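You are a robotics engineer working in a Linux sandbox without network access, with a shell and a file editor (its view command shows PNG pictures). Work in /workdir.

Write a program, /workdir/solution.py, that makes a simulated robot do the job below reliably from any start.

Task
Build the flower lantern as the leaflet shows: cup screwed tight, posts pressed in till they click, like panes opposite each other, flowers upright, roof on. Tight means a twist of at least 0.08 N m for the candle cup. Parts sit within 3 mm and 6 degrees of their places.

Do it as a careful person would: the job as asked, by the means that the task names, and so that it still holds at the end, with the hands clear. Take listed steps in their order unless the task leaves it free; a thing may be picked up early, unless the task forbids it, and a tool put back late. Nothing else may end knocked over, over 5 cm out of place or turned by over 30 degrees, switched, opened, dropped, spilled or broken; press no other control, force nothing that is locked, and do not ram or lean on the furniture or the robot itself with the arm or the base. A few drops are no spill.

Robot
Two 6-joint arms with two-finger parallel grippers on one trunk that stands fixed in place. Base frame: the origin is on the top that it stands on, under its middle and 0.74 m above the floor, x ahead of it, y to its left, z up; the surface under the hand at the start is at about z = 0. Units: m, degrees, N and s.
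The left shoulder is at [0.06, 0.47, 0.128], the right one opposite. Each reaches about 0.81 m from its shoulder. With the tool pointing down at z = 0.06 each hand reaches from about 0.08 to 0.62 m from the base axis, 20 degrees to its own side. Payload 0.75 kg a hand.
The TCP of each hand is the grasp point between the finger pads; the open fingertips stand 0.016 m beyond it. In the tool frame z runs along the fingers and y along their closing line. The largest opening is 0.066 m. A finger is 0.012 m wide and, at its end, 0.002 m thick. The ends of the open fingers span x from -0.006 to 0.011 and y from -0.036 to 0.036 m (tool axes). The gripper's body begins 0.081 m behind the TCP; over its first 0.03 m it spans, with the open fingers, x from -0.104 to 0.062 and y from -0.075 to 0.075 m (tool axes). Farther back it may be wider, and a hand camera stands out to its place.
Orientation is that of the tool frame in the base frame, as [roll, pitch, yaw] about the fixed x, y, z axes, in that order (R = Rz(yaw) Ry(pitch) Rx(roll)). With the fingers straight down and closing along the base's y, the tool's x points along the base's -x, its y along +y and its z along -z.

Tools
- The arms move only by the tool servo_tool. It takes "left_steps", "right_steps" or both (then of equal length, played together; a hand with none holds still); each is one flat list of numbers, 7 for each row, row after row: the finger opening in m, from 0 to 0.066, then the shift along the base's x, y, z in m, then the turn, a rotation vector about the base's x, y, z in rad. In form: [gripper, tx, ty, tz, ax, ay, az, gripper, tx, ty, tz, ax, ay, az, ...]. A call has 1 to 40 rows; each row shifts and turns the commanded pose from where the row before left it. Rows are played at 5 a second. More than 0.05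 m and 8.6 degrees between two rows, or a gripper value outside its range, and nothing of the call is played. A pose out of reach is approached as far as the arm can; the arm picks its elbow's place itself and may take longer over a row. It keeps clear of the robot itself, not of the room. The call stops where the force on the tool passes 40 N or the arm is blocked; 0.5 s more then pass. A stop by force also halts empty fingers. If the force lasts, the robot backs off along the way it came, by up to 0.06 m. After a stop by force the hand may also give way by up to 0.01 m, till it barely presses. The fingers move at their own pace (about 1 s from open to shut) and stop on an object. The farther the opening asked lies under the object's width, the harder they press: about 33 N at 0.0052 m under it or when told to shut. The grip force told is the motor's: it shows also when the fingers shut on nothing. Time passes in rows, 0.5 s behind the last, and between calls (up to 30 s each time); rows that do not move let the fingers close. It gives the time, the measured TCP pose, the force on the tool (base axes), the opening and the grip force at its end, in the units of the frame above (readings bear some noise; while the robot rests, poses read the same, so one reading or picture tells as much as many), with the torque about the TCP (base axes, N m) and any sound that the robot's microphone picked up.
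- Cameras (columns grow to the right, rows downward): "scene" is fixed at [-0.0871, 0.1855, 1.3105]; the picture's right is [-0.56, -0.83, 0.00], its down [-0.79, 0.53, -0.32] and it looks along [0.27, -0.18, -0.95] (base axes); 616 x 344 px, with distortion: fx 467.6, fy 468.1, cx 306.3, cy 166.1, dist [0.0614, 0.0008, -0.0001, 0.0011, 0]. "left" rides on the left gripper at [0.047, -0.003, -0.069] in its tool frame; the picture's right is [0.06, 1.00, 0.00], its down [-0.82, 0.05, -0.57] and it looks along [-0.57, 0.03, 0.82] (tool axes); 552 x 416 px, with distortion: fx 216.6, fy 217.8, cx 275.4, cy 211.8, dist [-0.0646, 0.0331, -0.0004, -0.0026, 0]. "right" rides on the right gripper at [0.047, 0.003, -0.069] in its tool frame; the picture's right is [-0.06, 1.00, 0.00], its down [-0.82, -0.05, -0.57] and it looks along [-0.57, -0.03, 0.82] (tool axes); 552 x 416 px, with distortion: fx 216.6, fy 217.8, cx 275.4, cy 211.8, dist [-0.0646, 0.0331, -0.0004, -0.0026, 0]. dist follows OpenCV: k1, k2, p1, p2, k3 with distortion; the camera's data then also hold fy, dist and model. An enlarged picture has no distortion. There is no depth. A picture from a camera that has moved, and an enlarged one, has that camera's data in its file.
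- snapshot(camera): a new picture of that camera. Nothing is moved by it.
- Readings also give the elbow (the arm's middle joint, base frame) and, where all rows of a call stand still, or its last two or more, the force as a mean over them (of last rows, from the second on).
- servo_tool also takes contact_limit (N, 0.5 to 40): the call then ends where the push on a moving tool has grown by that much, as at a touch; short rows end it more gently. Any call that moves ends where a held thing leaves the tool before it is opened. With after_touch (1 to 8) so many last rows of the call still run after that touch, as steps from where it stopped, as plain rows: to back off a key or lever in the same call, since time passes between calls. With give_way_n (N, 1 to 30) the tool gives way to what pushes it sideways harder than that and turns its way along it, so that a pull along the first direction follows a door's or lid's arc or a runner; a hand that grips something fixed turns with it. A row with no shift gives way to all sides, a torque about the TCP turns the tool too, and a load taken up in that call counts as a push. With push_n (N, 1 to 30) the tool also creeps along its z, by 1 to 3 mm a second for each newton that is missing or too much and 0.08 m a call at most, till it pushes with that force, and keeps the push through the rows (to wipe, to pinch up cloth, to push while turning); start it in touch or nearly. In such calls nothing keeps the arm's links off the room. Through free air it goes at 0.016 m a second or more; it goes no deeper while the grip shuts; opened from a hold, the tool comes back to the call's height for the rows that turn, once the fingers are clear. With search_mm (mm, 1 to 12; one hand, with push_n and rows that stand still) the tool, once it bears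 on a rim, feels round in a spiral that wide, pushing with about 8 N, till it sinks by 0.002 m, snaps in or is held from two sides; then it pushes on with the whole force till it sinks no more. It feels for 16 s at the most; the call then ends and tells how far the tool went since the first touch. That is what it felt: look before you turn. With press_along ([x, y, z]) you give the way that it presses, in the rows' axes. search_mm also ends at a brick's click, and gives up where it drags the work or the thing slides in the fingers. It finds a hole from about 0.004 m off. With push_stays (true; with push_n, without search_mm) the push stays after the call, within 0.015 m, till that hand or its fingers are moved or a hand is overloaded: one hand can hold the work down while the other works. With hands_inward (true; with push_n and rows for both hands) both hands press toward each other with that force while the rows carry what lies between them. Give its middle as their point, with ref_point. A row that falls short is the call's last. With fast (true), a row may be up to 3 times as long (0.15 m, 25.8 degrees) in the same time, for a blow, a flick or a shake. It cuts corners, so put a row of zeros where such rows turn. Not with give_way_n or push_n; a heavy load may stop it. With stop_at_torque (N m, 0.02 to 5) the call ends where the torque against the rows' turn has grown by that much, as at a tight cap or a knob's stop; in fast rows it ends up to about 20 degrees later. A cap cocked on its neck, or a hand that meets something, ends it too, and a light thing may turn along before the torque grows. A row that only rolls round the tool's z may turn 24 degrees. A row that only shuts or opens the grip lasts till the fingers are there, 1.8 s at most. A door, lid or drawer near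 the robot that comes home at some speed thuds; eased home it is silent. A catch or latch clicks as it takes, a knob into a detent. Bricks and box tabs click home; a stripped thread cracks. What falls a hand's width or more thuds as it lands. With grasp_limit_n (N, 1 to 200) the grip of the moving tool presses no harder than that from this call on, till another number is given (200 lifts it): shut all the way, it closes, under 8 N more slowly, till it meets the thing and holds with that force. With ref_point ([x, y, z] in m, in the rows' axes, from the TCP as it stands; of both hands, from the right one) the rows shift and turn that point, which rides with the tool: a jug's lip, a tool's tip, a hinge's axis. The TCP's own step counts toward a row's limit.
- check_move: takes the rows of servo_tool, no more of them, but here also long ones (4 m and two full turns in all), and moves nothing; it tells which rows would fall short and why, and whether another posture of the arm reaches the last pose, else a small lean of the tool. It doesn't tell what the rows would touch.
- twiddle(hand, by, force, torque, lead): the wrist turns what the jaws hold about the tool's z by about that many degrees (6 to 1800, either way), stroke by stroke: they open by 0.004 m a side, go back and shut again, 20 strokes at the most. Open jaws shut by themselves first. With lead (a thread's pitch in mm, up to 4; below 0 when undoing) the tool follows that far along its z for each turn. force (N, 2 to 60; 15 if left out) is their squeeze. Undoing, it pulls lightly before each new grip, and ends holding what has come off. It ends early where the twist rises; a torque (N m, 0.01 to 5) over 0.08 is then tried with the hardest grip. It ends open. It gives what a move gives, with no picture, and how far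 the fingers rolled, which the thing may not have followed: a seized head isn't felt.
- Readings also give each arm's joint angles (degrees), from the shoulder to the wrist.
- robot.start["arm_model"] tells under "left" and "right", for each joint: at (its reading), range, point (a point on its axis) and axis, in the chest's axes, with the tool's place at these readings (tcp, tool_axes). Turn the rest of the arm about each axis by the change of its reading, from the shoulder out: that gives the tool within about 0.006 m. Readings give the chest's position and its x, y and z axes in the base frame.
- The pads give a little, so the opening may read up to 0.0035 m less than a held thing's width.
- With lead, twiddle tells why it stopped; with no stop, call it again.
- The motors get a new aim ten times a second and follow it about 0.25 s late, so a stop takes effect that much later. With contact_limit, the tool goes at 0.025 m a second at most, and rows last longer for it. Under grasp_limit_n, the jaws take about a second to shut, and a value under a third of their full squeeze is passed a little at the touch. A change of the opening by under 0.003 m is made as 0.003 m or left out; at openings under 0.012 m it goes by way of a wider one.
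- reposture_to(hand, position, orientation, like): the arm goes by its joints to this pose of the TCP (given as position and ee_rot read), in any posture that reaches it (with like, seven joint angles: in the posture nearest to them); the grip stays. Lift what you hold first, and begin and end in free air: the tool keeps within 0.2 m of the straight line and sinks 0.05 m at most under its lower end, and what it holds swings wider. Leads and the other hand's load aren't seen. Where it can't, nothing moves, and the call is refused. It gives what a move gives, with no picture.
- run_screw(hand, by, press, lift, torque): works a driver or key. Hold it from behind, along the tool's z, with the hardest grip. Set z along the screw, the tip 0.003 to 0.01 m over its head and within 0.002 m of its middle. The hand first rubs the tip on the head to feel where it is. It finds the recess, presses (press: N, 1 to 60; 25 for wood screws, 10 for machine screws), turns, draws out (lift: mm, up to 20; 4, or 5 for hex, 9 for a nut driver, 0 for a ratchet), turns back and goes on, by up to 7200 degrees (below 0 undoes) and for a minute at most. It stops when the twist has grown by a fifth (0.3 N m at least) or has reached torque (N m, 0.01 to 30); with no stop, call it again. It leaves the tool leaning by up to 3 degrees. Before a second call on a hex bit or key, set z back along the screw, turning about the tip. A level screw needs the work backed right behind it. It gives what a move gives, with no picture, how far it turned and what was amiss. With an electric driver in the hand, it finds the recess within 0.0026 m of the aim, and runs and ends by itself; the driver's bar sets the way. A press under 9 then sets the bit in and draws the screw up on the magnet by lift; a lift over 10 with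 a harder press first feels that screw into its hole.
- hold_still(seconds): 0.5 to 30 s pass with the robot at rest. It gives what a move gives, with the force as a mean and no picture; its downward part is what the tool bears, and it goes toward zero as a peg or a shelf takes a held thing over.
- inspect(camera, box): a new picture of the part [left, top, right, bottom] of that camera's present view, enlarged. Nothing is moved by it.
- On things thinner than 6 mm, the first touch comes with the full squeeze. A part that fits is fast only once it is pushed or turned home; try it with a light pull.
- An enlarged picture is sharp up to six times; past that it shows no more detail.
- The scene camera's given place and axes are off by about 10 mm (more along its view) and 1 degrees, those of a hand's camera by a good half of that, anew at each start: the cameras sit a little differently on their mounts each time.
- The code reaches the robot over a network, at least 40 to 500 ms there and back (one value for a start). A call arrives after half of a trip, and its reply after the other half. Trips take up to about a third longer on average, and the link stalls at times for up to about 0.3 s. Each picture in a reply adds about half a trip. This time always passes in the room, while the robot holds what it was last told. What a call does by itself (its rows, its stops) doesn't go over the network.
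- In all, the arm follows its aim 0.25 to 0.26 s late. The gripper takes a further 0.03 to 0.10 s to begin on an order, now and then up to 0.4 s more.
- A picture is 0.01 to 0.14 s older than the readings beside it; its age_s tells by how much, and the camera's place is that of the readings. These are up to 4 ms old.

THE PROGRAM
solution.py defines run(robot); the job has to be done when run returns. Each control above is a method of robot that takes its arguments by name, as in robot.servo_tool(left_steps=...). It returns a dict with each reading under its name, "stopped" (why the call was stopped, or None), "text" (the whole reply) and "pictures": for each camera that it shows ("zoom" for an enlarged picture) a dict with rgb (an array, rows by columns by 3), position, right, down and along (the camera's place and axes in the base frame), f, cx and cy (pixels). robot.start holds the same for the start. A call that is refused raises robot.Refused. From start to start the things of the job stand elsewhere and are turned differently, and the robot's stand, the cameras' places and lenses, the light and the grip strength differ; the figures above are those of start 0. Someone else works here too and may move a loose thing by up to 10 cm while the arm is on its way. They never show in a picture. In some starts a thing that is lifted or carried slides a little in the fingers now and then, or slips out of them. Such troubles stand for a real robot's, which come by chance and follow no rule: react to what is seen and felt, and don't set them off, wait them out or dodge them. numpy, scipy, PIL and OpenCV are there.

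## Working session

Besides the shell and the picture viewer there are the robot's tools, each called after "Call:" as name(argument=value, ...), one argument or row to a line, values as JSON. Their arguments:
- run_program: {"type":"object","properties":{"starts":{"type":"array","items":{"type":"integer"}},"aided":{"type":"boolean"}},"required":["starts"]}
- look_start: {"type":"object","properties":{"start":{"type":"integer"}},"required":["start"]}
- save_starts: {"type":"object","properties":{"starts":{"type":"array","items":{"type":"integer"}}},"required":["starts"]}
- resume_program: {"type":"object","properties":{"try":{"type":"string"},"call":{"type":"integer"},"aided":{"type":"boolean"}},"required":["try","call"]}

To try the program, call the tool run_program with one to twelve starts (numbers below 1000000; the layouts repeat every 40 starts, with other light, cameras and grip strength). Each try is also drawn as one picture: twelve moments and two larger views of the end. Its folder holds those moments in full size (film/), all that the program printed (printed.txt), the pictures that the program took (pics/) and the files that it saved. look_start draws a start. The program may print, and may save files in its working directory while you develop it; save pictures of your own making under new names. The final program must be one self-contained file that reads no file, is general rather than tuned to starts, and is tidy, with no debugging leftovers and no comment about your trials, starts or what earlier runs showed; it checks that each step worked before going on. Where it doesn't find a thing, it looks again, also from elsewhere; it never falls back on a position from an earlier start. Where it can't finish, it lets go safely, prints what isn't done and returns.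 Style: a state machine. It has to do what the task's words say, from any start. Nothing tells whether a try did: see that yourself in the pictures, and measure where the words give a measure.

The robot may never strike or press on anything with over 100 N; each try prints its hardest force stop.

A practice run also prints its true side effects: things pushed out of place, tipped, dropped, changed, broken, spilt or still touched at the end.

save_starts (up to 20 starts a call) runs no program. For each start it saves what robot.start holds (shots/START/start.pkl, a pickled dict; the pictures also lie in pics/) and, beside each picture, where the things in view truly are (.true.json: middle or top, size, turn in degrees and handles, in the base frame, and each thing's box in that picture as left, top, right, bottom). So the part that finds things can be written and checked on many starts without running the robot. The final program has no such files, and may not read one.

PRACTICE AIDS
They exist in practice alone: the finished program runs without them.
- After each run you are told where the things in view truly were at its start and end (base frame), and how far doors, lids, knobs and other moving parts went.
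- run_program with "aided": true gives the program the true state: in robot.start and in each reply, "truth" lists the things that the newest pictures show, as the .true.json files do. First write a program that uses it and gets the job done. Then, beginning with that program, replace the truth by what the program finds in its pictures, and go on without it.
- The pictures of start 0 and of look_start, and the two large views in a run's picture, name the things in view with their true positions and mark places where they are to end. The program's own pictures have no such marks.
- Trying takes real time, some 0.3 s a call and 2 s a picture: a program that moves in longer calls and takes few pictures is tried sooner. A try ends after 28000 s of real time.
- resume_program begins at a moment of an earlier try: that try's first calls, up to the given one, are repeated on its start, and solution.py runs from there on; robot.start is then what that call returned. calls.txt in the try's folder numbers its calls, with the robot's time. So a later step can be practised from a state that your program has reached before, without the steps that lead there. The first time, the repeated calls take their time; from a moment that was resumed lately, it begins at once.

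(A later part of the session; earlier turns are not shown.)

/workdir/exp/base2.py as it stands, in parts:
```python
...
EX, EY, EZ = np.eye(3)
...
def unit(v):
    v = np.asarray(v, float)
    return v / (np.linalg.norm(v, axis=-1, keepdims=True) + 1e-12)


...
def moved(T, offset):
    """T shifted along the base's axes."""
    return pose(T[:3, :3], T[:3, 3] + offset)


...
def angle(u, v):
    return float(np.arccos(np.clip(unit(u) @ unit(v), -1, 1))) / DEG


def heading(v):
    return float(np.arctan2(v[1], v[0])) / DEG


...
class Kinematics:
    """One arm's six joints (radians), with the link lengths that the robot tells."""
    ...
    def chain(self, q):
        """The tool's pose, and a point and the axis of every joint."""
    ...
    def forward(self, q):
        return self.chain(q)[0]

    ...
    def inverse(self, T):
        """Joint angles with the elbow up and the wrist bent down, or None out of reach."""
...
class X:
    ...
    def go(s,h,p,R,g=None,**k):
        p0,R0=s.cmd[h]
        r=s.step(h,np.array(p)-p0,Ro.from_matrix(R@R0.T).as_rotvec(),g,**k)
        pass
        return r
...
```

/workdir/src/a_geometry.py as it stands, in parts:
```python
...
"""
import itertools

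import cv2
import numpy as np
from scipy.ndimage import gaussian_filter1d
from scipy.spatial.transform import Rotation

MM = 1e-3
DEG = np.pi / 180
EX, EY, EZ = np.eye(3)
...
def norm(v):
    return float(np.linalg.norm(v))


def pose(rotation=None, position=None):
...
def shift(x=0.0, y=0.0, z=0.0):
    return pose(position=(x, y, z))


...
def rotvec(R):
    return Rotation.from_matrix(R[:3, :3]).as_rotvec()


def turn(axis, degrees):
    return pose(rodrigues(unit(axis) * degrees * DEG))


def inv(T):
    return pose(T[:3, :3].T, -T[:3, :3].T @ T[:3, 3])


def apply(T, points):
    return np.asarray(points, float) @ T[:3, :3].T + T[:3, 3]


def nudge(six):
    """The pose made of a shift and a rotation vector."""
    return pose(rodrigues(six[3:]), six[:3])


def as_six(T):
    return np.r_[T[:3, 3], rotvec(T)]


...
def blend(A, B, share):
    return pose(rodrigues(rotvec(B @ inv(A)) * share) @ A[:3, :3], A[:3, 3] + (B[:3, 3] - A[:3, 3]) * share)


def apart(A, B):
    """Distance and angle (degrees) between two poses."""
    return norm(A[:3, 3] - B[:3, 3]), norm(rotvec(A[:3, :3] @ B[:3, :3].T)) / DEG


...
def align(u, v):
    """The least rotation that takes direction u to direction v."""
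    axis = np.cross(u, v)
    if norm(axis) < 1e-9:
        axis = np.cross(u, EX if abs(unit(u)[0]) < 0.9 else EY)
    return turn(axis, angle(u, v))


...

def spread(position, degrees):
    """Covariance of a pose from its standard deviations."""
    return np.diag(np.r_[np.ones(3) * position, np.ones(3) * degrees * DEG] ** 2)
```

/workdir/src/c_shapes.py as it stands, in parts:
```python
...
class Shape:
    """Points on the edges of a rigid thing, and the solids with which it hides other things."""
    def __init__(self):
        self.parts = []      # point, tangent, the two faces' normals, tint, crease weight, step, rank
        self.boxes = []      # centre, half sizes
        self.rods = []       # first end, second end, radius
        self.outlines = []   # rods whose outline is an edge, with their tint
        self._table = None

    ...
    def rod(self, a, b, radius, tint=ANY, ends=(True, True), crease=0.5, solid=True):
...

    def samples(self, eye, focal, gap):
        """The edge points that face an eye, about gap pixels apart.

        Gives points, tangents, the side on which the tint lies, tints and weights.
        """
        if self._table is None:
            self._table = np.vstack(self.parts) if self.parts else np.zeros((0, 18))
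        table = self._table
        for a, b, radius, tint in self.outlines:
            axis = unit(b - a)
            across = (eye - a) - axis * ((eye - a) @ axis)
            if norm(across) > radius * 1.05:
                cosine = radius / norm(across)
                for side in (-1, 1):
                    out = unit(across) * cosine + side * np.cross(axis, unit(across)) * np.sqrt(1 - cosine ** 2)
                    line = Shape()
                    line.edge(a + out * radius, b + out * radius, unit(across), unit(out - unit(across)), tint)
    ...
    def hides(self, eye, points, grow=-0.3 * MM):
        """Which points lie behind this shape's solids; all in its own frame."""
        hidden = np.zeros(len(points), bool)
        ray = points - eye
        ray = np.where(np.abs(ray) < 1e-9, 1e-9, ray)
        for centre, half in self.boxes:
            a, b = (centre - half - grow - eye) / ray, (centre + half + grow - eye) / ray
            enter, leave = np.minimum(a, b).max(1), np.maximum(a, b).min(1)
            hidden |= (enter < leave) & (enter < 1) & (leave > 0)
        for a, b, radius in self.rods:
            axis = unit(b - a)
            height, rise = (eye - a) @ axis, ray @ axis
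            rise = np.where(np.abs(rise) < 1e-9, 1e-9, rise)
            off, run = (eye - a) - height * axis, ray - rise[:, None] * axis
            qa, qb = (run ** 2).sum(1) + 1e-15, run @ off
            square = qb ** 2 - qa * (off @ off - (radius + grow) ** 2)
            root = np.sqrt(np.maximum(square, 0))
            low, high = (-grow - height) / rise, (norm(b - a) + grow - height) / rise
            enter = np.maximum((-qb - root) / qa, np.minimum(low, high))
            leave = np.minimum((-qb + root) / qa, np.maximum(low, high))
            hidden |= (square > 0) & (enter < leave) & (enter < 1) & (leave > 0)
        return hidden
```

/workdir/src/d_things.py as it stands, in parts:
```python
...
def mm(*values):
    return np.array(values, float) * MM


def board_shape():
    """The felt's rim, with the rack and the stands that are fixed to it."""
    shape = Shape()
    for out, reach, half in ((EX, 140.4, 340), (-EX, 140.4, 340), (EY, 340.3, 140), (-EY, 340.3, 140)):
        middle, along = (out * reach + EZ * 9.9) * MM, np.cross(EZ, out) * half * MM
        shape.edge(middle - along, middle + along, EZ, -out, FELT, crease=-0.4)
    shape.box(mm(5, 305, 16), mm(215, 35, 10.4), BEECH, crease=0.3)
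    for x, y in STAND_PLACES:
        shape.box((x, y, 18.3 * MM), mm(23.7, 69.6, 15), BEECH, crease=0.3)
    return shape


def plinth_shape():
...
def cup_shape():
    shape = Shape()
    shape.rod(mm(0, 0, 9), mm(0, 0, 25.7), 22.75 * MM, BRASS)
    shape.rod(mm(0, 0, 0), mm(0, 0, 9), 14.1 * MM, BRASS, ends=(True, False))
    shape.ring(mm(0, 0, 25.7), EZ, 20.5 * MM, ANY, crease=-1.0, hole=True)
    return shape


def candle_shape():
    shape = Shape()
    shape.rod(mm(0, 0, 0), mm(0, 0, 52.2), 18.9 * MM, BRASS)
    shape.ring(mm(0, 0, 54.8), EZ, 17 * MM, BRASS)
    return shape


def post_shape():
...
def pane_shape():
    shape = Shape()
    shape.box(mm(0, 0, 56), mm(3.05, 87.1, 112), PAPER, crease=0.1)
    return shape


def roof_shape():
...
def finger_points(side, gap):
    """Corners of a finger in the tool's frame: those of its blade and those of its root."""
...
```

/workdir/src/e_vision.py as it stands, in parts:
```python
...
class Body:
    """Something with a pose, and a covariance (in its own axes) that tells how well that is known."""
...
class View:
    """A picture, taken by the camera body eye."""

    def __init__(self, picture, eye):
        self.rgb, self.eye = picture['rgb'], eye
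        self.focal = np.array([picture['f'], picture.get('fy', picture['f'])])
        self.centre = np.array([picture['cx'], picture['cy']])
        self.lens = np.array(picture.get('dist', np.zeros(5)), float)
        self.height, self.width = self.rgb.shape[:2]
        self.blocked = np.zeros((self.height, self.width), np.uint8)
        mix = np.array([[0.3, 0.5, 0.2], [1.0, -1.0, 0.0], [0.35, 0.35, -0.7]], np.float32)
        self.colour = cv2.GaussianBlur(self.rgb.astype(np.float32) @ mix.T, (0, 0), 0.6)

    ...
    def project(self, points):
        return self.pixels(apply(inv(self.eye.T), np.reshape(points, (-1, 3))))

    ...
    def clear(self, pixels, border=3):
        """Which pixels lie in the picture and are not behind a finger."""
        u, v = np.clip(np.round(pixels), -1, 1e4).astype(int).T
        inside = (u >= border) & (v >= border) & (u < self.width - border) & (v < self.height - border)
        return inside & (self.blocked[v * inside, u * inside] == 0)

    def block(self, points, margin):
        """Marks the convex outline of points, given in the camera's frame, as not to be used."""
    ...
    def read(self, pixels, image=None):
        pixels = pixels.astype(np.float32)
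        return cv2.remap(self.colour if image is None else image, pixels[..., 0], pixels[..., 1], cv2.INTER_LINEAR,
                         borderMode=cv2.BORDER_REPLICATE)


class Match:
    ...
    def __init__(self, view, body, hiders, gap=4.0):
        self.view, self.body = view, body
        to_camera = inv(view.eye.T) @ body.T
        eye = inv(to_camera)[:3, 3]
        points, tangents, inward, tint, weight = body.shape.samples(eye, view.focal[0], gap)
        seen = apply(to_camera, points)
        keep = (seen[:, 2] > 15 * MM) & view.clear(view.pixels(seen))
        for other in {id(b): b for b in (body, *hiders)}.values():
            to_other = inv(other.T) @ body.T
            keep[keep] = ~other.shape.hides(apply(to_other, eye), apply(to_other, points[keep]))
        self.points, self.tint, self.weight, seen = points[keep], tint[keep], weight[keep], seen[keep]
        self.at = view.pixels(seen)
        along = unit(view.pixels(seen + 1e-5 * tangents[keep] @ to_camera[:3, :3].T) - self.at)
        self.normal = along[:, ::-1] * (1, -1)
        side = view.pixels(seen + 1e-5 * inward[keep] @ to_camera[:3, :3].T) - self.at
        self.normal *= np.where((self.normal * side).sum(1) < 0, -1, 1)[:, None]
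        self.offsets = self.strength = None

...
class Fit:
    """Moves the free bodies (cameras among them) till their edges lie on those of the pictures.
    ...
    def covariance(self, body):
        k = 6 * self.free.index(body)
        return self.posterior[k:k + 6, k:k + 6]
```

```bash
cd /workdir; python - <<'E'
s=open('src/c_shapes.py').read()
s=s.replace("""        self.rods = []       # first end, second end, radius
""","""        self.rods = []       # first end, second end, radius
        self.balls = np.zeros((0, 4))
""")
s=s.replace("""    def samples(self, eye, focal, gap):""","""    @property
    def table(self):
        if self._table is None:
            self._table = np.vstack(self.parts) if self.parts else np.zeros((0, 18))
        return self._table

    def samples(self, eye, focal, gap):""")
s=s.replace("""        if self._table is None:
            self._table = np.vstack(self.parts) if self.parts else np.zeros((0, 18))
        table = self._table
        for a, b""","""        table = self.table
        for a, b""")
s=s.replace("""            hidden |= (square > 0) & (enter < leave) & (enter < 1) & (leave > 0)
        return hidden
""","""            hidden |= (square > 0) & (enter < leave) & (enter < 1) & (leave > 0)
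        if len(self.balls):
            centres, length = self.balls[:, :3] - eye, np.linalg.norm(ray, axis=1)[:, None]
            along = ray @ centres.T / length
            inside = (centres ** 2).sum(1) - along ** 2 < (1.2 * self.balls[:, 3]) ** 2
            hidden |= (inside & (along > 0) & (along < length)).any(1)
        return hidden


class Obstacles:
    \"\"\"The solids of some bodies, stacked to tell quickly how far a set of balls is from them.\"\"\"

    def __init__(self, bodies):
        frames, halves, rounded, balls = [], [], [], [np.zeros((0, 4))]
        for body in bodies:
            for centre, half in body.shape.boxes:
                frames.append(inv(body.T @ shift(*centre)))
                halves.append(half)
                rounded.append(False)
            for a, b, radius in body.shape.rods:
                frames.append(inv(body.T @ shift(*(a + b) / 2) @ align(EZ, b - a)))
                halves.append((radius, radius, norm(b - a) / 2))
                rounded.append(True)
            balls.append(carry(body.T, body.shape.balls))
        self.frames, self.halves = np.reshape(frames, (-1, 4, 4)), np.reshape(halves, (-1, 3, 1))
        self.rounded, self.balls = np.array(rounded, bool), np.vstack(balls)

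    def clearance(self, balls):
        local = np.abs(self.frames[:, :3, :3] @ balls[:, :3].T + self.frames[:, :3, 3:])
        local[self.rounded, 0] = np.hypot(local[self.rounded, 0], local[self.rounded, 1])
        local[self.rounded, 1] = 0
        beyond = local - self.halves
        distance = np.sqrt((np.maximum(beyond, 0) ** 2).sum(1)) + np.minimum(beyond.max(1), 0)
        between = cdist(self.balls[:, :3], balls[:, :3]) - self.balls[:, 3:]
        return float((np.vstack([distance, between]) - balls[:, 3]).min())
""")
open('src/c_shapes.py','w').write(s)
s=open('src/a_geometry.py').read()
s=s.replace("from scipy.ndimage import gaussian_filter1d\n","from scipy.spatial.distance import cdist\n")
s=s.replace("""def nudge(six):""","""def carry(T, balls):
    \"\"\"Balls (centre and radius) moved by T.\"\"\"
    return np.column_stack([apply(T, balls[:, :3]), balls[:, 3]])


def nudge(six):""")
s=s.replace("""def spread(position, degrees):
    \"\"\"Covariance of a pose from its standard deviations.\"\"\"
    return np.diag(np.r_[np.ones(3) * position, np.ones(3) * degrees * DEG] ** 2)
""","""def spread(position, degrees):
    \"\"\"Covariance of a pose from its standard deviations, one for all axes or one for each.\"\"\"
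    return np.diag(np.r_[np.ones(3) * position, np.ones(3) * degrees * DEG] ** 2)
""")
open('src/a_geometry.py','w').write(s)
s=open('src/d_things.py').read()
s=s.replace('''    shape.box(mm(5, 305, 16)''','''    shape.box(mm(0, 0, 0), mm(280, 680, 2 * 10.8 - 1), edges=False)
    shape.box(mm(5, 305, 16)''')
s+='''

@functools.lru_cache(maxsize=None)
def hand_balls(gap):
    """The gripper as balls in the tool's frame, for an opening in whole millimetres."""
    balls = [(50, 0, -80, 15), (30, 0, -85, 9), (-10, 0, -115, 36), (-60, 0, -125, 22), (-85, 6, -120, 26),
             (-85, -6, -120, 26), (-100, 6, -115, 23), (-100, -6, -115, 23), (0, 0, -160, 38), (0, 0, -200, 44)]
    balls += [(0, y, -85, 20) for y in np.linspace(-59, 59, 7)]
    for side in (-1, 1):
        balls += [(x, side * (gap / 2 + 16), -62, 13) for x in (-7, 7)]
        for back in (1.2, 6, 12, 20, 29, 39, 50, 61):
            inner, outer = 0.1 * back, min(1.4 + 0.45 * back, 27)
            radius = (outer - inner) / 2
            balls += [(x, side * (gap / 2 + inner + radius), 14.7 - back, radius)
                      for x in np.linspace(-1.1 - 0.36 * back + radius, 8.8 + 0.33 * back - radius, 4)]
    return mm(*balls)
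'''
open('src/d_things.py','w').write(s)
s=open('src/a_geometry.py').read().replace("import itertools\n","import functools\nimport itertools\n"); open('src/a_geometry.py','w').write(s)
E
cat > src/f_arm.py <<'E'


# ---------------------------------------------------------------- arms

OPEN = 66 * MM


class Trouble(Exception):
    """A step did not work out."""


def camera_pose(picture):
    u, _, v = np.linalg.svd(np.column_stack([picture['right'], picture['down'], picture['along']]))
    return pose(u @ v, picture['position'])


class Arm:
    """An arm with its camera.  Poses given to it are true ones: it learns how far its readings are off.

    The errors are those of the shoulder's pose, of the six joints' zeros and of the camera's mount.
    """

    PRIOR = np.r_[mm(12, 12, 6), np.array([0.4, 0.4, 3, 1, 0.7, 0.5, 3, 1.5, 3]) * DEG,
                  mm(0.5, 0.5, 0.5), np.ones(3) * 0.15 * DEG]
    JITTER = spread(0.25 * MM, 0.05)
    LEVERS = np.array([0.55, 0.55, 0.45, 0.2, 0.25, 0.15])

    def __init__(self, robot, hand):
        self.robot, self.hand = robot, hand
        self.kin = Kinematics(robot.start, hand)
        self.errors, self.cov, self.base = np.zeros(18), np.diag(self.PRIOR ** 2), np.eye(4)
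        self.sightings = []
        self.opening = OPEN
        self.held = self.grip = None
        self.note(robot.start)
        self.told_mount = inv(self.read) @ camera_pose(robot.start['pictures'][hand])
        self.seen_mount = self.told_mount

    def note(self, reply):
        turned = Rotation.from_euler('xyz', reply[self.hand + '_ee_rot'], degrees=True)
        self.q = np.radians(reply[self.hand + '_joint angles'])[Kinematics.JOINTS]
        self.gap, self.force = reply[self.hand + '_finger_gap'], np.array(reply[self.hand + '_ft_force'])
        self.note_pose(pose(turned.as_matrix(), reply[self.hand + '_position']))

    def note_pose(self, read):
        finer = self.kin.inverse(read)
        self.read = read
        if finer is not None and np.abs(finer - self.q).max() < 3 * DEG:
            self.q = finer

    def call(self, control, **arguments):
        reply = getattr(self.robot, control)(**arguments)
        self.note(reply)
        return reply

    # -- where the arm truly is

    @property
    def mount(self):
        return self.seen_mount @ nudge(self.errors[12:])

    @property
    def tool(self):
        return self.tool_at(self.q)

    def tool_at(self, q):
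        return self.base @ self.kin.forward(q + self.errors[6:12])

    def joints(self, T):
        """The readings at which the tool truly has this pose, or None."""
        q = self.kin.inverse(inv(self.base) @ T)
        return None if q is None else q - self.errors[6:12]

    def eye_at(self, q):
        """The camera's pose, and how it changes (in its own axes) with each of the errors."""
        T, points, axes = self.kin.chain(q + self.errors[6:12])
        eye = self.base @ T @ self.mount
        points = np.vstack([[self.kin.shoulder] * 3, points])
        axes = np.vstack([np.eye(3), axes]) @ self.base[:3, :3].T
        slopes = np.zeros((6, 18))
        slopes[:3, :3] = eye[:3, :3].T
        slopes[:3, 3:12] = (np.cross(axes, eye[:3, 3] - apply(self.base, points)) @ eye[:3, :3]).T
        slopes[3:, 3:12] = (axes @ eye[:3, :3]).T
        slopes[:, 12:] = np.eye(6)
        return eye, slopes

    def eye(self, q):
        T, slopes = self.eye_at(q)
        return Body(None, T, slopes @ self.cov @ slopes.T + self.JITTER)

    def learn(self):
        """Fits the errors to the sightings: joint readings, the camera's pose as seen, and its covariance."""
        for _ in range(3):
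            stiffness = np.diag(self.PRIOR ** -2)
            pull = -stiffness @ self.errors
            for q, seen, cov in self.sightings:
                eye, slopes = self.eye_at(q)
                miss = as_six(inv(eye) @ seen)
                weight = np.linalg.inv(cov + self.JITTER + 0.1 * slopes @ self.cov @ slopes.T)
                trust = 1 / (1 + miss @ weight @ miss / 20)
                weight = np.linalg.inv(cov + self.JITTER) * trust
                stiffness += slopes.T @ weight @ slopes
                pull += slopes.T @ weight @ miss
            self.cov = np.linalg.inv(stiffness)
            self.errors = self.errors + self.cov @ pull
            self.base = shift(*self.kin.shoulder) @ nudge(self.errors[:6]) @ shift(*-self.kin.shoulder)

    def balls(self, q, gap):
        """The gripper, the forearm and the upper half of the upper arm as balls."""
        T, points, _ = self.kin.chain(q + self.errors[6:12])
        links = np.vstack([np.linspace(points[3], points[2], 7)[1:], np.linspace(points[2], points[1], 7)[1:4]])
        return carry(self.base, np.vstack([carry(T, hand_balls(round(gap / MM))),
                                           np.column_stack([links, np.full(len(links), 42 * MM)])]))

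    def body(self, postures=None):
        """The arm as an obstacle, as it stands or in the given postures."""
        shape = Shape()
        shape.balls = np.vstack([self.balls(q, self.gap) for q in postures or [self.q]])
        return Body(shape, np.eye(4))

    # -- pictures

    def picture(self, box=None):
        if box is None:
            reply = self.robot.snapshot(camera=self.hand)
        else:
            reply = self.robot.inspect(camera=self.hand, box=[int(round(side)) for side in box])
        picture = next(iter(reply['pictures'].values()))
        self.note_pose(camera_pose(picture) @ inv(self.told_mount))
        return picture

    def view(self, picture, eye, gap):
        view = View(picture, eye)
        for side in (-1, 1):
            for points in finger_points(side, gap):
                view.block(apply(inv(self.mount), points), 3 * view.focal[0] / 216)
        return view

    # -- moves

    def play(self, poses, still=0, **options):
        """Plays rows that lead from the present reading through the given readings."""
        rows = [[self.opening, *(B[:3, 3] - A[:3, 3]), *rotvec(B @ inv(A))]
                for A, B in zip([self.read, *poses], poses)] + [[self.opening, 0, 0, 0, 0, 0, 0]] * still
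        for first in range(0, len(rows), 40):
            steps = [float(value) for row in rows[first:first + 40] for value in row]
            reply = self.call('servo_tool', **{self.hand + '_steps': steps}, **options)
            if reply['stopped']:
                break
        return reply

    def line(self, T, step=12 * MM, still=0, **options):
        """Moves the tool straight to a pose, by about step in each row."""
        q = self.joints(T)
        if q is None:
            raise Trouble('a pose is out of reach')
        goal = self.kin.forward(q)
        distance, turned = apart(self.read, goal)
        n = int(max(distance / step, turned / 5)) + 1
        return self.play([blend(self.read, goal, k / n) for k in range(1, n + 1)], still, **options)

    def follow(self, postures):
        """Moves the joints through the given postures."""
        poses = []
        for a, b in zip([self.q, *postures], postures):
            turned = np.abs(b - a) @ (1, 1, 1, 1, 1, 1) / DEG
            n = int(max(np.abs(b - a) @ self.LEVERS / (40 * MM), turned / 8)) + 1
            poses += [self.kin.forward(a + (b - a) * k / n) for k in range(1, n + 1)]
        reply = self.play(poses, still=1)
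        if reply['stopped']:
            raise Trouble(f'the {self.hand} arm was stopped on its way')

    def miss(self, T, points):
        """How far the worst of some points (in the tool's frame) is off sideways, and their mean height error."""
        off = apply(self.tool, points) - apply(T, points)
        return np.linalg.norm(off[:, :2], axis=1).max(), off[:, 2].mean()

    def settle(self, T, points=((0, 0, 0),), sideways=1 * MM, upright=2 * MM, tries=12):
        """Repeats the move to a pose till the soft joints have come near enough."""
        for _ in range(tries):
            across, height = self.miss(T, points)
            if across < sideways and abs(height) < upright:
                return True
            if self.line(T)['stopped']:
                break
        return False

    def set_fingers(self, opening, **options):
        self.opening = opening
        return self.play([], still=2, **options)
E
cat > src/g_scene.py <<'E'


# ---------------------------------------------------------------- the scene

class Kind:
    """What the parts of one kind have in common.

    width is their size between the fingers, opening that of the fingers round them, and entry the way
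    that they go from their first touch of the lantern to their seat.
    """

    def __init__(self, name, shape, height, width, opening, entry):
        self.name, self.shape = name, shape
        self.height, self.width, self.opening, self.entry = mm(height, width, opening, entry)
        self.balls = np.column_stack([shape.table[::11, :3], np.zeros(len(shape.table[::11]))])


CUP = Kind('cup', cup_shape(), height=26, width=45.5, opening=66, entry=8.2)
CANDLE = Kind('candle', candle_shape(), height=56, width=38, opening=62, entry=14)
POST = Kind('post', post_shape(), height=139, width=16, opening=38, entry=10)
PANE = Kind('pane', pane_shape(), height=112, width=3, opening=22, entry=117)
ROOF = Kind('roof', roof_shape(), height=58, width=16, opening=42, entry=12.2)


class Part(Body):
    """A part of the lantern; seat is its pose on the plinth once it has been fitted."""

    def __init__(self, kind, T, cov, name=None):
        super().__init__(kind.shape, T, cov)
        self.kind, self.name, self.seat = kind, name or kind.name, None

    @property
    def middle(self):
        return apply(self.T, EZ * self.kind.height / 2)


class Scene:
    """All that is known of the things on the table, kept up to date from the hand cameras."""

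    def __init__(self, robot):
        self.arms = [Arm(robot, 'left'), Arm(robot, 'right')]
        self.board = self.plinth = None
        self.parts = []

    def other(self, arm):
        return self.arms[arm is self.arms[0]]

    def bodies(self):
        for arm in self.arms:
            if arm.held:
                arm.held.T = arm.tool @ arm.grip
        for part in self.parts:
            if part.seat is not None:
                part.T = self.plinth.T @ part.seat
        return [self.board, self.plinth, *self.parts]

    def surroundings(self, near=()):
        """The table, the robot's own feet, and the zones of the leaflet and of the neighbouring work.

        The zones draw back from the points in near, which are known to be free.
        """
        fixed, leaflet, beside = Shape(), Shape(), Shape()
        fixed.box((0, 0, -0.5), (4, 4, 1), edges=False)
        fixed.rod((-0.01, 0, 0), (-0.03, 0, 1), 50 * MM)
        for arm in self.arms:
            fixed.rod(arm.kin.shoulder * (1, 1, 0), arm.kin.shoulder + mm(0, 0, 30), 75 * MM)
        near = apply(inv(self.board.T), np.reshape(near, (-1, 3)))
        foot, border = max([150 * MM, *(near[:, 0] + 30 * MM)]), max([385 * MM, *(near[:, 1] + 55 * MM)])
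        leaflet.box((0.1, 0.2, 0.15), (0.2, 1.2, 0.3), edges=False)
        beside.box((0, border + 0.2, 0), (0.3, 0.4, 0.12), edges=False)
        return [Body(fixed, np.eye(4)), Body(leaflet, self.board.T @ shift(foot) @ turn(EY, 27)),
                Body(beside, self.board.T)]

    def obstacles(self, without=(), extra=(), near=()):
        return Obstacles([body for body in self.bodies() if body not in without] + self.surroundings(near) + [*extra])

    def zoom_box(self, view, points):
        """A box of the picture's own proportions round some points, or None if enlarging it is no use."""
        pixels = view.project(points)
        pixels = pixels[view.clear(pixels)]
        if len(pixels) < 3:
            return None
        size = np.array([view.width, view.height])
        share = max(((np.ptp(pixels, axis=0) + 24) / size).max(), 1 / 5)
        corner = np.clip((pixels.min(0) + pixels.max(0) - size * share) / 2, 0, size * (1 - share))
        return np.r_[corner, corner + size * share] if share < 0.75 else None

    def shoot(self, arms, focus=None):
        """New pictures from these arms, with enlarged ones of the points in focus."""
        views = []
        for arm in arms:
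            picture = arm.picture()
            eye = arm.eye(arm.q)
            eye.arm, eye.q = arm, arm.q
            views.append(arm.view(picture, eye, arm.gap))
            box = None if focus is None else self.zoom_box(views[-1], focus)
            if box is not None:
                views.append(arm.view(arm.picture(box), eye, arm.gap))
        return views

    def fit(self, views, bodies, free, tries=1500):
        """Fits the cameras and the free bodies to the views."""
        eyes = list({id(view.eye): view.eye for view in views}.values())
        hiders = self.bodies() + [arm.body() for arm in self.arms]
        for arm, hider in zip(self.arms, hiders[-2:]):
            hider.owner = arm
        return Fit([(view, body) for view in views for body in bodies], eyes + list(free), hiders, tries=tries)

    def calibrate(self, views):
        """Finds where the cameras were from the board and the plinth, and lets the arms learn from it."""
        marks = [self.board, self.plinth] + [part for part in self.parts if part.racked]
        before = self.plinth.T
        fit = self.fit(views, marks, [self.plinth])
        if fit.support[self.plinth] > 0.5 and fit.count[self.plinth] > 30:
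            self.plinth.cov = fit.covariance(self.plinth) + PLINTH_CREEP
        else:
            self.plinth.T = before
        for eye in fit.free[:-1]:
            found, count = fit.seen_by(eye)
            if count > 60 and found > 0.55 * count:
                eye.arm.sightings.append((eye.q, *fit.evidence(eye)))
                eye.arm.learn()
                eye.cov = fit.covariance(eye)
            else:
                eye.T = eye.arm.eye(eye.q).T
        return fit
E
```

```text
(no output)
```

```bash
cd /workdir; python - <<'E'
s=open('src/e_vision.py').read()
s=s.replace("""    def __init__(self, picture, eye):
        self.rgb, self.eye = picture['rgb'], eye
""","""    def __init__(self, picture, eye):
        self.rgb, self.eye, self.hiders = picture['rgb'], eye, []
""")
s=s.replace("for other in {id(b): b for b in (body, *hiders)}.values():\n","for other in dict.fromkeys((body, *hiders, *view.hiders)) if keep.any() else ():\n")
s=s.replace("""        return self.posterior[k:k + 6, k:k + 6]
""","""        return self.posterior[k:k + 6, k:k + 6]

    def seen_by(self, eye):
        \"\"\"The weight of the edge points that a camera found, and of those that it should have.\"\"\"
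        own = [match for match in self.matches if match.view.eye is eye]
        return sum(match.weight @ match.found for match in own), sum(match.weight.sum() for match in own)

    def evidence(self, body):
        \"\"\"The pose and covariance that the pictures alone give a body, with its prior taken out.\"\"\"
        stiffness = np.linalg.inv(body.cov)
        cov = np.linalg.inv(np.linalg.inv(self.covariance(body)) - stiffness + np.linalg.inv(spread(5 * MM, 1.5)))
        step = as_six(inv(self.prior[self.free.index(body)]) @ body.T)
        return body.T @ nudge(cov @ stiffness @ step), 2 * cov
""")
open('src/e_vision.py','w').write(s)
s=open('src/g_scene.py').read()
i=s.index("    def shoot(")
s=s[:i]+'''    def shoot(self, arms, focus=None):
        """New pictures from these arms, with enlarged ones of the points in focus."""
        views = []
        for arm in arms:
            picture = arm.picture()
            eye = arm.eye(arm.q)
            own = [arm.view(picture, eye, arm.gap)]
            box = None if focus is None else self.zoom_box(own[0], focus)
            if box is not None:
                own.append(arm.view(arm.picture(box), eye, arm.gap))
            for view in own:
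                view.hiders = [self.other(arm).body()]
            views += own
        return views

    def calibrate(self, views, tries=1500):
        """Finds the cameras' poses from the board and the plinth, and lets the arms learn from them."""
        marks = [self.board, self.plinth] + [part for part in self.parts if part.stored]
        eyes, before = list(dict.fromkeys(view.eye for view in views)), self.plinth.T
        fit = Fit(list(itertools.product(views, marks)), [*eyes, self.plinth], self.bodies(), tries=tries)
        if fit.support[self.plinth] > 0.5 and fit.count[self.plinth] > 30:
            self.plinth.cov = fit.covariance(self.plinth) + self.CREEP
        else:
            self.plinth.T = before
        for eye, prior in zip(eyes, fit.prior):
            found, count = fit.seen_by(eye)
            if count > 60 and found > 0.55 * count:
                eye.arm.sightings.append((eye.q, *fit.evidence(eye)))
                eye.arm.learn()
                eye.cov = fit.covariance(eye)
            else:
                eye.T = prior
        return fit

    def look(self, arms, focus=None):
        views = self.shoot(arms, focus)
        self.calibrate(views)
        return views

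    def measure(self, part, views, cov, tries=1500):
        """Fits a part to calibrated views, from where it is thought to be.  Gives the fitted body and its fit."""
        hiders = [body for body in self.bodies() if body is not part]
        body = Body(part.shape, part.T, cov)
        fit = Fit([(view, body) for view in views], [body], hiders, tries=tries)
        body.cov = fit.covariance(body)
        body.support, body.count = fit.support[body], fit.count[body]
        return body
'''
s=s.replace("""self.kind, self.name, self.seat = kind, name or kind.name, None
""","""self.kind, self.name, self.seat, self.stored = kind, name or kind.name, None, False
""")
s=s.replace('''seat is its pose on the plinth once it has been fitted."""''','''stored in the rack or a stand, loose, or fitted with its seat on the plinth."""''')
s=s.replace("""    def __init__(self, robot):
        self.arms""","""    CREEP = spread(mm(0.2, 0.2, 0.02), np.array([0.01, 0.01, 0.15]))

    def __init__(self, robot):
        self.arms""")
s=s.replace("width=3, opening=22, entry=117","width=3, opening=22, entry=129")
open('src/g_scene.py','w').write(s)
s=open('src/f_arm.py').read()
s=s.replace("""        T, slopes = self.eye_at(q)
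        return Body(None, T, slopes @ self.cov @ slopes.T + self.JITTER)
""","""        T, slopes = self.eye_at(q)
        eye = Body(None, T, slopes @ self.cov @ slopes.T + self.JITTER)
        eye.arm, eye.q = self, q
        return eye
""")
open('src/f_arm.py','w').write(s)
E
cat > src/h_plan.py <<'E'


# ---------------------------------------------------------------- planning

DOWN = pose(np.diag([-1.0, 1.0, -1.0]))
APPROACH = 45 * MM         # the straight way along the fingers to a grasp, and back from it
HOVER = 12 * MM            # height of a carried part over its first touch
LIFT = 30 * MM
PAD = mm(2.5, 0, 7)        # where the fingers bear, in the tool's frame


def grasps(kind):
    """Poses of the tool in a part's frame, each with its tilt from the part's axis."""
    round_turns, square_turns, flat_turns = range(0, 360, 15), range(0, 360, 90), (90, 270)
    points, turns, tilts, rolls, pad = {
        CUP: ([(0, 0, 16)], round_turns, range(-45, 46, 15), [0], PAD * EZ),
        CANDLE: ([(0, 0, 35)], round_turns, range(-90, 91, 15), [0], PAD),
        POST: ([(0, 0, 110)], square_turns, range(-80, 81, 10), [0], PAD),
        PANE: ([(0, y, 101) for y in (-18, 0, 18)], flat_turns, range(-70, 71, 10), [0], PAD),
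        ROOF: ([(0, 0, 49.9)], flat_turns, range(-70, 71, 10), (-30, -15, 0, 15, 30), PAD)}[kind]
    for point, about, tilt, roll in itertools.product(points, turns, tilts, rolls):
        G = shift(*mm(*point)) @ turn(EZ, about) @ turn(EX, roll) @ turn(EY, tilt) @ DOWN @ shift(*-pad)
        yield G, np.hypot(tilt, 1.5 * roll)


def turned_copies(kind, T):
    """The poses in which a part looks the same."""
    step = {CUP: 15, CANDLE: 15, POST: 90, PANE: 180, ROOF: 180}[kind]
    return [T @ turn(EZ, about) for about in range(0, 360, step)]


def raised(T, height):
    return moved(T, EZ * height)


def backed(T, distance):
    return T @ shift(z=-distance)


class Transfer:
    """One arm's way to bring a part to a pose.  It lets go short above the goal, where the part slides the rest."""

    def __init__(self, cost, arm, part, grasp, goal, entry, short):
        self.cost, self.arm, self.part, self.grasp, self.goal = cost, arm, part, grasp, goal
        self.entry, self.short = entry, short

    def postures(self):
        T = self.goal @ self.grasp
        poses = [raised(T, h) for h in np.linspace(self.short, self.entry + HOVER + LIFT, 4)]
        poses.append(backed(poses[0], APPROACH))
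        return [q for q in map(self.arm.joints, poses) if q is not None]


class Planner:
    """Chooses hands, grasps, places to look from and ways between them."""

    LEAST_SLACK = 8
    LEAST_ROOM = 2.5 * MM

    def __init__(self, scene):
        self.scene = scene

    def strain(self, arm, poses, gap, obstacles):
        """A cost for tool poses that grows near the joints' ends and near obstacles; infinite if one is barred."""
        postures = [arm.joints(T) for T in poses]
        slack = min(arm.kin.slack(q) for q in postures)
        if slack < self.LEAST_SLACK or np.abs(np.diff(postures, axis=0)).max(initial=0) > 45 * DEG:
            return np.inf
        room = min(obstacles.clearance(arm.balls(q, gap)) for q in postures)
        if room < self.LEAST_ROOM:
            return np.inf
        return (max(0, 26 - slack) / 12) ** 2 + (max(0, 14 * MM - room) / (8 * MM)) ** 2

    def fits_round(self, kind, G):
        return Obstacles([Body(kind.shape, inv(G))]).clearance(hand_balls(round(kind.opening / MM))) > self.LEAST_ROOM

    def pick_cost(self, arm, kind, T, obstacles):
        if T[2, 2] > 0.2:
            return np.inf
        poses = [backed(T, APPROACH), backed(T, APPROACH / 2), T, raised(T, LIFT)]
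        return self.strain(arm, poses, kind.opening, obstacles) + (angle(T[:3, 2], -EZ) / 70) ** 2

    def place_cost(self, arm, kind, T, entry, obstacles):
        """The cost of setting a part down, and how far above its goal the fingers have to let go."""
        if T[2, 2] > 0.2 or arm.kin.slack(arm.joints(raised(T, entry + HOVER))) < self.LEAST_SLACK:
            return np.inf, 0
        options = []
        for short in mm(0, 8, 16, 24, 32, 40, 48) if kind is PANE and entry > LIFT else [0]:
            end = raised(T, short)
            cost = self.strain(arm, [raised(T, h) for h in np.linspace(entry + HOVER, short, 4)], kind.width, obstacles)
            if cost < np.inf:
                cost += self.strain(arm, [end, backed(end, APPROACH / 2), backed(end, APPROACH)], kind.opening, obstacles)
            options.append((cost / 2 + (short / (25 * MM)) ** 2, short))
        return min(options)

    def transfer(self, part, start, goal, entry, most_tilt=90):
        """The best way to bring a part from one pose to another, or None."""
        kind, best = part.kind, None
        near = [start[:3, 3]]
        obstacles = self.scene.obstacles([part], near=near), self.scene.obstacles([part])
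        goals, known = turned_copies(kind, goal), {}
        for (G, tilt), arm in itertools.product(sorted(grasps(kind), key=lambda g: g[1]), self.scene.arms):
            cost = (tilt / 35) ** 2
            if tilt > most_tilt or best and cost >= best.cost:
                break
            if kind is not ROOF and abs((start @ G)[2, 1]) > 0.25:
                continue
            cost += self.pick_cost(arm, kind, start @ G, obstacles[0])
            if cost >= (best.cost if best else np.inf) or not self.fits_round(kind, G):
                continue
            for E in goals:
                key = arm.hand, (np.round(E @ G, 4) + 0.0).tobytes()
                if key not in known:
                    known[key] = self.place_cost(arm, kind, E @ G, entry, obstacles[1])
                total, short = known[key]
                if total < np.inf:
                    total += cost + 0.08 * np.abs(arm.joints(E @ G) - arm.joints(start @ G))[5]
                    if not best or total < best.cost:
                        best = Transfer(total, arm, part, G, E, entry, short)
        return best

    def rests(self, part):
        """Free places on the board where a part can be put down on its way."""
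        kind, board = part.kind, self.scene.board.T
        others = Obstacles([body for body in self.scene.bodies() if body is not part])
        radius = np.linalg.norm(kind.balls[:, :2], axis=1).max()
        poses = [turn(EZ, about) for about in (range(0, 180, 30) if kind is ROOF else [0])]
        if kind is CANDLE and part.T[2, 2] < 0.5:
            poses += [turn(EZ, about) @ shift(-27 * MM, 0, 19 * MM) @ turn(EY, 90) for about in range(0, 360, 90)]
        for x, y in itertools.product(mm(-105, -70, 0, 70, 105), mm(-90, -45, 0, 55, 105, 150, 200)):
            probe = carry(board, np.array([[x, y, BOARD_TOP + h, 0] for h in mm(4, 15, 40, 70)]))
            ring = [moved(np.eye(4), (radius + 10 * MM) * turn(EZ, a)[:3, 0]) for a in range(0, 360, 20)]
            inside = abs(x) + radius * (0.72 if kind is ROOF else 1) < BOARD_HALF[0] - 5 * MM
            if inside and others.clearance(np.vstack([probe] + [carry(T, probe) for T in ring])) > 3 * MM:
                yield from (board @ shift(x, y, BOARD_TOP) @ T for T in poses)

    def plan(self, parts, goal):
        """The next transfer toward a goal for the handiest of some like parts: straight there, or to a rest."""
        kind = parts[0].kind
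        most_tilt = 0 if kind is CUP else 90
        direct = [self.transfer(part, part.T, goal, kind.entry, most_tilt) for part in parts]
        best = min(filter(None, direct), key=lambda way: way.cost, default=None)
        if kind in (POST, PANE) or best and best.cost < 5:
            return best, True
        part, onward = parts[0], []
        for rest in self.rests(part):
            way = self.transfer(part, rest, goal, kind.entry, most_tilt)
            if way:
                onward.append((way.cost + 2.5, rest))
        least, is_direct = best.cost if best else np.inf, True
        for cost, rest in sorted(onward, key=lambda option: option[0]):
            way = cost < least and self.transfer(part, part.T, rest, 0)
            if way and 0.5 * way.cost + cost < least:
                best, least, is_direct = way, 0.5 * way.cost + cost, False
        return best, is_direct

    def route(self, arm, goal, near=()):
        """Postures that lead the arm, with what it holds, clear of everything to a goal posture."""
        obstacles = self.scene.obstacles([arm.held], [self.scene.other(arm).body()], near)
        gap = arm.gap if arm.held else max(arm.gap, arm.opening)

        def room(q):
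            if arm.kin.slack(q) < 2:
                return -1.0
            balls = arm.balls(q, gap)
            if arm.held:
                balls = np.vstack([balls, carry(arm.tool_at(q) @ arm.grip, arm.held.kind.balls)])
            return obstacles.clearance(balls)

        def length(a, b):
            return norm((b - a) * arm.LEVERS)

        def free(a, b):
            shares = np.linspace(0, 1, int(length(a, b) / (9 * MM)) + 2)
            for share in np.random.default_rng(0).permutation(shares):
                q = a + (b - a) * share
                if room(q) < min(30 * MM, *(least - 1 * MM + 0.2 * length(q, end) for end, least in ends)):
                    return False
            return True

        ends = [(q, room(q)) for q in (arm.q, goal)]
        if free(arm.q, goal):
            return [goal]
        random = np.random.default_rng(1)
        exits = []
        for end in (arm.q, goal):
            tries = [end + random.normal((0, -0.5, 0.2, 0, 0.1, 0), (0.35, 0.4, 0.6, 0.3, 0.6, 0.3)) * size
                     for size in np.geomspace(0.12, 1.2, 90)]
            exits.append([end] + [q for q in tries if free(end, q)][:30])
        for a, b in sorted(itertools.product(*exits), key=lambda ab: length(arm.q, ab[0]) + length(*ab) + length(ab[1], goal)):
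            if free(a, b):
                return [a, b, goal]
        return None

    def aim_camera(self, arm, target, direction, distance, roll=0):
        """The tool's pose that has a point in the clear half of its camera's picture, seen along a direction."""
        sight = turn(EZ, heading(direction)) @ turn(EY, 90 - angle(direction, -EZ))
        camera = sight @ turn(EX, roll) @ pose(np.column_stack([EY, EZ, EX])) @ turn(EX, -17)
        return pose(camera[:3, :3], target - unit(direction) * distance) @ inv(arm.mount)

    def lookout(self, arm, points, busy=None, across=None, distances=(0.2, 0.27, 0.34)):
        """A posture from which an arm's camera sees some points well, clear of the other arm's postures busy.

        Sight lines across the horizontal direction given are preferred.
        """
        other = self.scene.other(arm).body(busy)
        hiders, obstacles = self.scene.bodies() + [other], self.scene.obstacles(extra=[other])
        options = []
        for about, dip, distance, roll in itertools.product(range(0, 360, 20), (22, 35, 50, 65), distances, (-35, 0, 35)):
            direction = (turn(EZ, about) @ turn(EY, dip))[:3, 0]
            T = self.aim_camera(arm, points.mean(0), direction, distance, roll)
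            q = arm.joints(T)
            if arm.kin.slack(q) > 12:
                cost = distance * 6 + abs(roll) / 100 + abs(dip - 35) / 40 + norm((q - arm.q) * arm.LEVERS)
                options.append((cost + (0 if across is None else 3 * (direction @ across) ** 2), q, T @ arm.mount))
        best, least = None, np.inf
        for cost, q, eye in sorted(options, key=lambda option: option[0]):
            if cost < least and obstacles.clearance(arm.balls(q, OPEN)) > 35 * MM:
                hidden = [h.shape.hides(apply(inv(h.T), eye[:3, 3]), apply(inv(h.T), points), -2 * MM) for h in hiders]
                cost += 5 * np.any(hidden, axis=0).mean()
                if cost < least:
                    best, least = q, cost
        return best
E
cat > tmp/plan1.py <<'E'
import sys,time; sys.path.insert(0,'/workdir')
from dev import *
class R: pass
def world(s):
    r=R(); r.start=pickle.load(open(f'/workdir/shots/{s}/start.pkl','rb')); T={}
    for f in glob.glob(f'/workdir/shots/{s}/pics/*.true.json'):
        for t in json.load(open(f))['things']: T[t['name']]=t
    sc=Scene(r); b=T.get('lantern plinth') or T['flower lantern work board']
    W=shift(*b['centre'][:2])@turn(EZ,b['yaw']+90)
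    sc.board=Body(board_shape(),W); sc.plinth=Body(plinth_shape(),W,spread(MM,1))
    sc.parts=[Part(POST,W@shift(*p,BOARD_TOP),None) for p in RACK_PLACES]+[Part(PANE,W@shift(*p,BOARD_TOP),None,n) for p,n in zip(STAND_PLACES,('lavender','heather','heather','lavender'))]
    for n,k in(('candle cup',CUP),('beeswax candle',CANDLE),('lantern roof',ROOF)):
        if n not in T: continue
        t=T[n]; c=t['centre']
        if k is CANDLE and t['tilt']>45: P=shift(*c)@turn(EZ,b['yaw']+90+(180 if FLIP else 0))@turn(EY,90)@shift(z=-0.032)
        else: P=shift(c[0],c[1],t['foot_top_z'][0])@turn(EZ,t['yaw']+90)
        sc.parts.append(Part(k,P,None))
    return sc,W
FLIP=0
def steps():
    yield 'cup',shift(z=PLINTH_TOP)
    yield 'candle',shift(z=PLINTH_TOP+11*MM)
    for x,y in CORNERS: yield 'post',shift(x*PITCH,y*PITCH,PLINTH_TOP-10*MM)
    for x in(1,-1): yield 'lavender',shift(x*PITCH,0,PLINTH_TOP)
    for y in(1,-1): yield 'heather',shift(0,y*PITCH,PLINTH_TOP)@turn(EZ,90)
    yield 'roof',shift(z=147.2*MM)
if __name__=='__main__':
  for s in map(int,sys.argv[1:]):
    FLIP=s%2
    sc,W=world(s); pl=Planner(sc); out=[]; t0=time.time()
    for name,seat in steps():
        ps=[p for p in sc.parts if p.name==name and p.seat is None]
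        if not ps: out.append('?'); continue
        txt=''
        for leg in range(3):
            way,direct=pl.plan(ps,W@seat)
            if way is None: txt+='NONE'; ps[0].seat=seat; break
            txt+=f"{way.arm.hand[0]}{angle(way.grasp[:3,2],-EZ):.0f}"+(f"^{way.short/MM:.0f}" if way.short else '')+(f"({way.cost:.0f})" if way.cost>4 else '')
            way.part.T=way.goal
            if direct: way.part.seat=seat; break
            txt+='>'
        out.append(txt)
    print(s,W[:2,3].round(2),round(heading(W[:3,0])),' '.join(out),round(time.time()-t0),flush=True)
E
export OMP_NUM_THREADS=1 OPENBLAS_NUM_THREADS=1; (python tmp/plan1.py $(seq 0 19) > tmp/p1.txt 2>&1 &) ; python tmp/plan1.py $(seq 20 39) > tmp/p2.txt 2>&1; sleep 20; cat tmp/p1.txt tmp/p2.txt
```

```text
0 [ 0.3  -0.03] -11 l15>r0 l45 l30 l10 l10 l0 r20 r10 l30^8 r10 l20 5
1 [0.29 0.02] -5 l0 l0 l20 l0 l0 l0 r30 r20 l30 r20 l10 1
2 [ 0.34 -0.04] 8 l0>r0 NONE l30 l20 l10 l0 r30 r10 r30^8 r10 l20 9
3 [0.31 0.  ] 0 l0 l0 l20 l10 l0 l0 r30 r10 l30^8 r10 l10 1
4 [0.35 0.04] -2 l0 NONE l20 l10 l0 l0 r40^16 r30 l30 r30^8 l10 7
5 [0.31 0.  ] 0 l0 l0 l20 l10 l0 l0 r30 r10 l30^8 r10 l10 1
6 [ 0.36 -0.1 ] -4 l15>r0 l45 r50 l40 l30 l20 r10 r10 r20 r10 r25 4
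7 [ 0.36 -0.05] 0 r0 l15 l40 l30 l20 l10 r30 r10 r40 r10 l25 1
8 [0.32 0.05] 9 NONE l15 l10 l0 l0 l10 l30^16 r30 l30 r30^8 l10 4
9 [ 0.32 -0.12] 0 l0>r0 r90(7)>r30 r40 l40 l30 l20 r10 r0 r10 r0 r20 12
10 [ 0.29 -0.06] 3 NONE r0 l30 l20 l10 l0 r10 r10 r20 r0 l20 3
11 [ 0.37 -0.08] 0 l0>r0 r15 l50 l30 l30 l10 r20 r10 r30 r10 l33 4
12 [0.36 0.05] 0 l15>l0 NONE l20 l10 l0 l0 r40^24 r30^8 l30 r40 l10 8
13 [0.32 0.02] -2 l0 l15 l20 l10 l0 l0 r30^8 r20 l30 r20 l10 1
14 [0.37 0.07] 1 NONE l15 l20 l0 l0 l0 l30^16 r40 l20 r50^8 l10 3
15 [0.32 0.01] 1 l0 l0 l20 l10 l0 l0 r30^8 r20 l30^8 r20 l10 1
16 [ 0.31 -0.06] -4 NONE l75(5)>l45 l40 l20 l20 l0 r10 r10 r30^8 r10 l25 7
17 [0.36 0.05] 0 l0 l15 l20 l10 l0 l0 r40^24 r30^8 l30 r40 l10 1
20 [0.31 0.  ] 0 l15>l0 l0 l20 l10 l0 l0 r30 r10 l30^8 r10 l10 5
21 [0.36 0.11] 2 NONE l0 l10 l0 l0 l10 l30^8 r40^8 l10 r60^16(5) l0 3
22 [ 0.32 -0.05] 0 r0 l75(7)>l30 l30 l20 l10 l0 r20 r10 r30^8 r10 l25 8
23 [ 0.31 -0.05] 2 l0>r0 l15 l30 l20 l10 l0 r20 r10 r30^8 r10 l20 4
24 [ 0.33 -0.01] 1 l0 l0 l20 l10 l0 l0 r30^8 r10 r50^8 r10 l20 1
25 [ 0.31 -0.1 ] 0 r0 r0 r40 l30 l20 l10 r10 r0 r10 r0 r25 2
26 [ 0.3  -0.07] 2 l15>r0 r0 l30 l30 l10 l0 r10 r10 r20 r0 l25 3
27 [0.31 0.  ] 1 l0 l0 l20 l10 l0 l0 r30 r10 l30^8 r10 l10 1
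28 [ 0.35 -0.14] 2 l0>r0 l45 r40 r40 l40 l20 r10 r0 r10 r0 r20 5
29 [0.3  0.06] 4 l0 l15 l10 l0 l0 l10 l30^8 r30 l20 r30^8 l0 1
30 [ 0.36 -0.05] 0 r0 l15 l40 l30 l20 l10 r30 r10 r40 r10 l25 1
31 [ 0.27 -0.04] 2 l15>r0 l15 l20 l20 l0 l0 r10 r10 r30 r10 l20 5
32 [0.36 0.1 ] 0 l30>l0 l0 l10 l0 l0 l0 l30^8 r40^8 l20 r60^16(5) l10 4
33 [ 0.36 -0.12] 0 l0>r0 l30 r40 l40 l30 l20 r10 r0 r20 r0 r25 4
34 [0.26 0.04] -1 l0 l0 l10 l0 l0 l10 r30^8 r20 l20 r20 l0 1
35 [0.36 0.  ] 0 l0 l15 l30 l20 l10 l0 r30^16 r20 l40^8 r20 l20 1
36 [ 0.29 -0.04] 1 l0 l0 l30 l20 l10 l0 r20 r10 r30^8 r10 l20 1
37 [ 0.33 -0.01] 1 l0 l0 l30 l20 l10 l0 r30 r10 r50^8 r10 l20 1
38 [0.31 0.05] 0 l0 l0 l10 l0 l0 l10 l30^16 r30 l20 r30^8 l10 1
39 [ 0.34 -0.08] -3 r0 l45 l50 l30 l20 l10 r20 r10 r30 r10 l30 1
```

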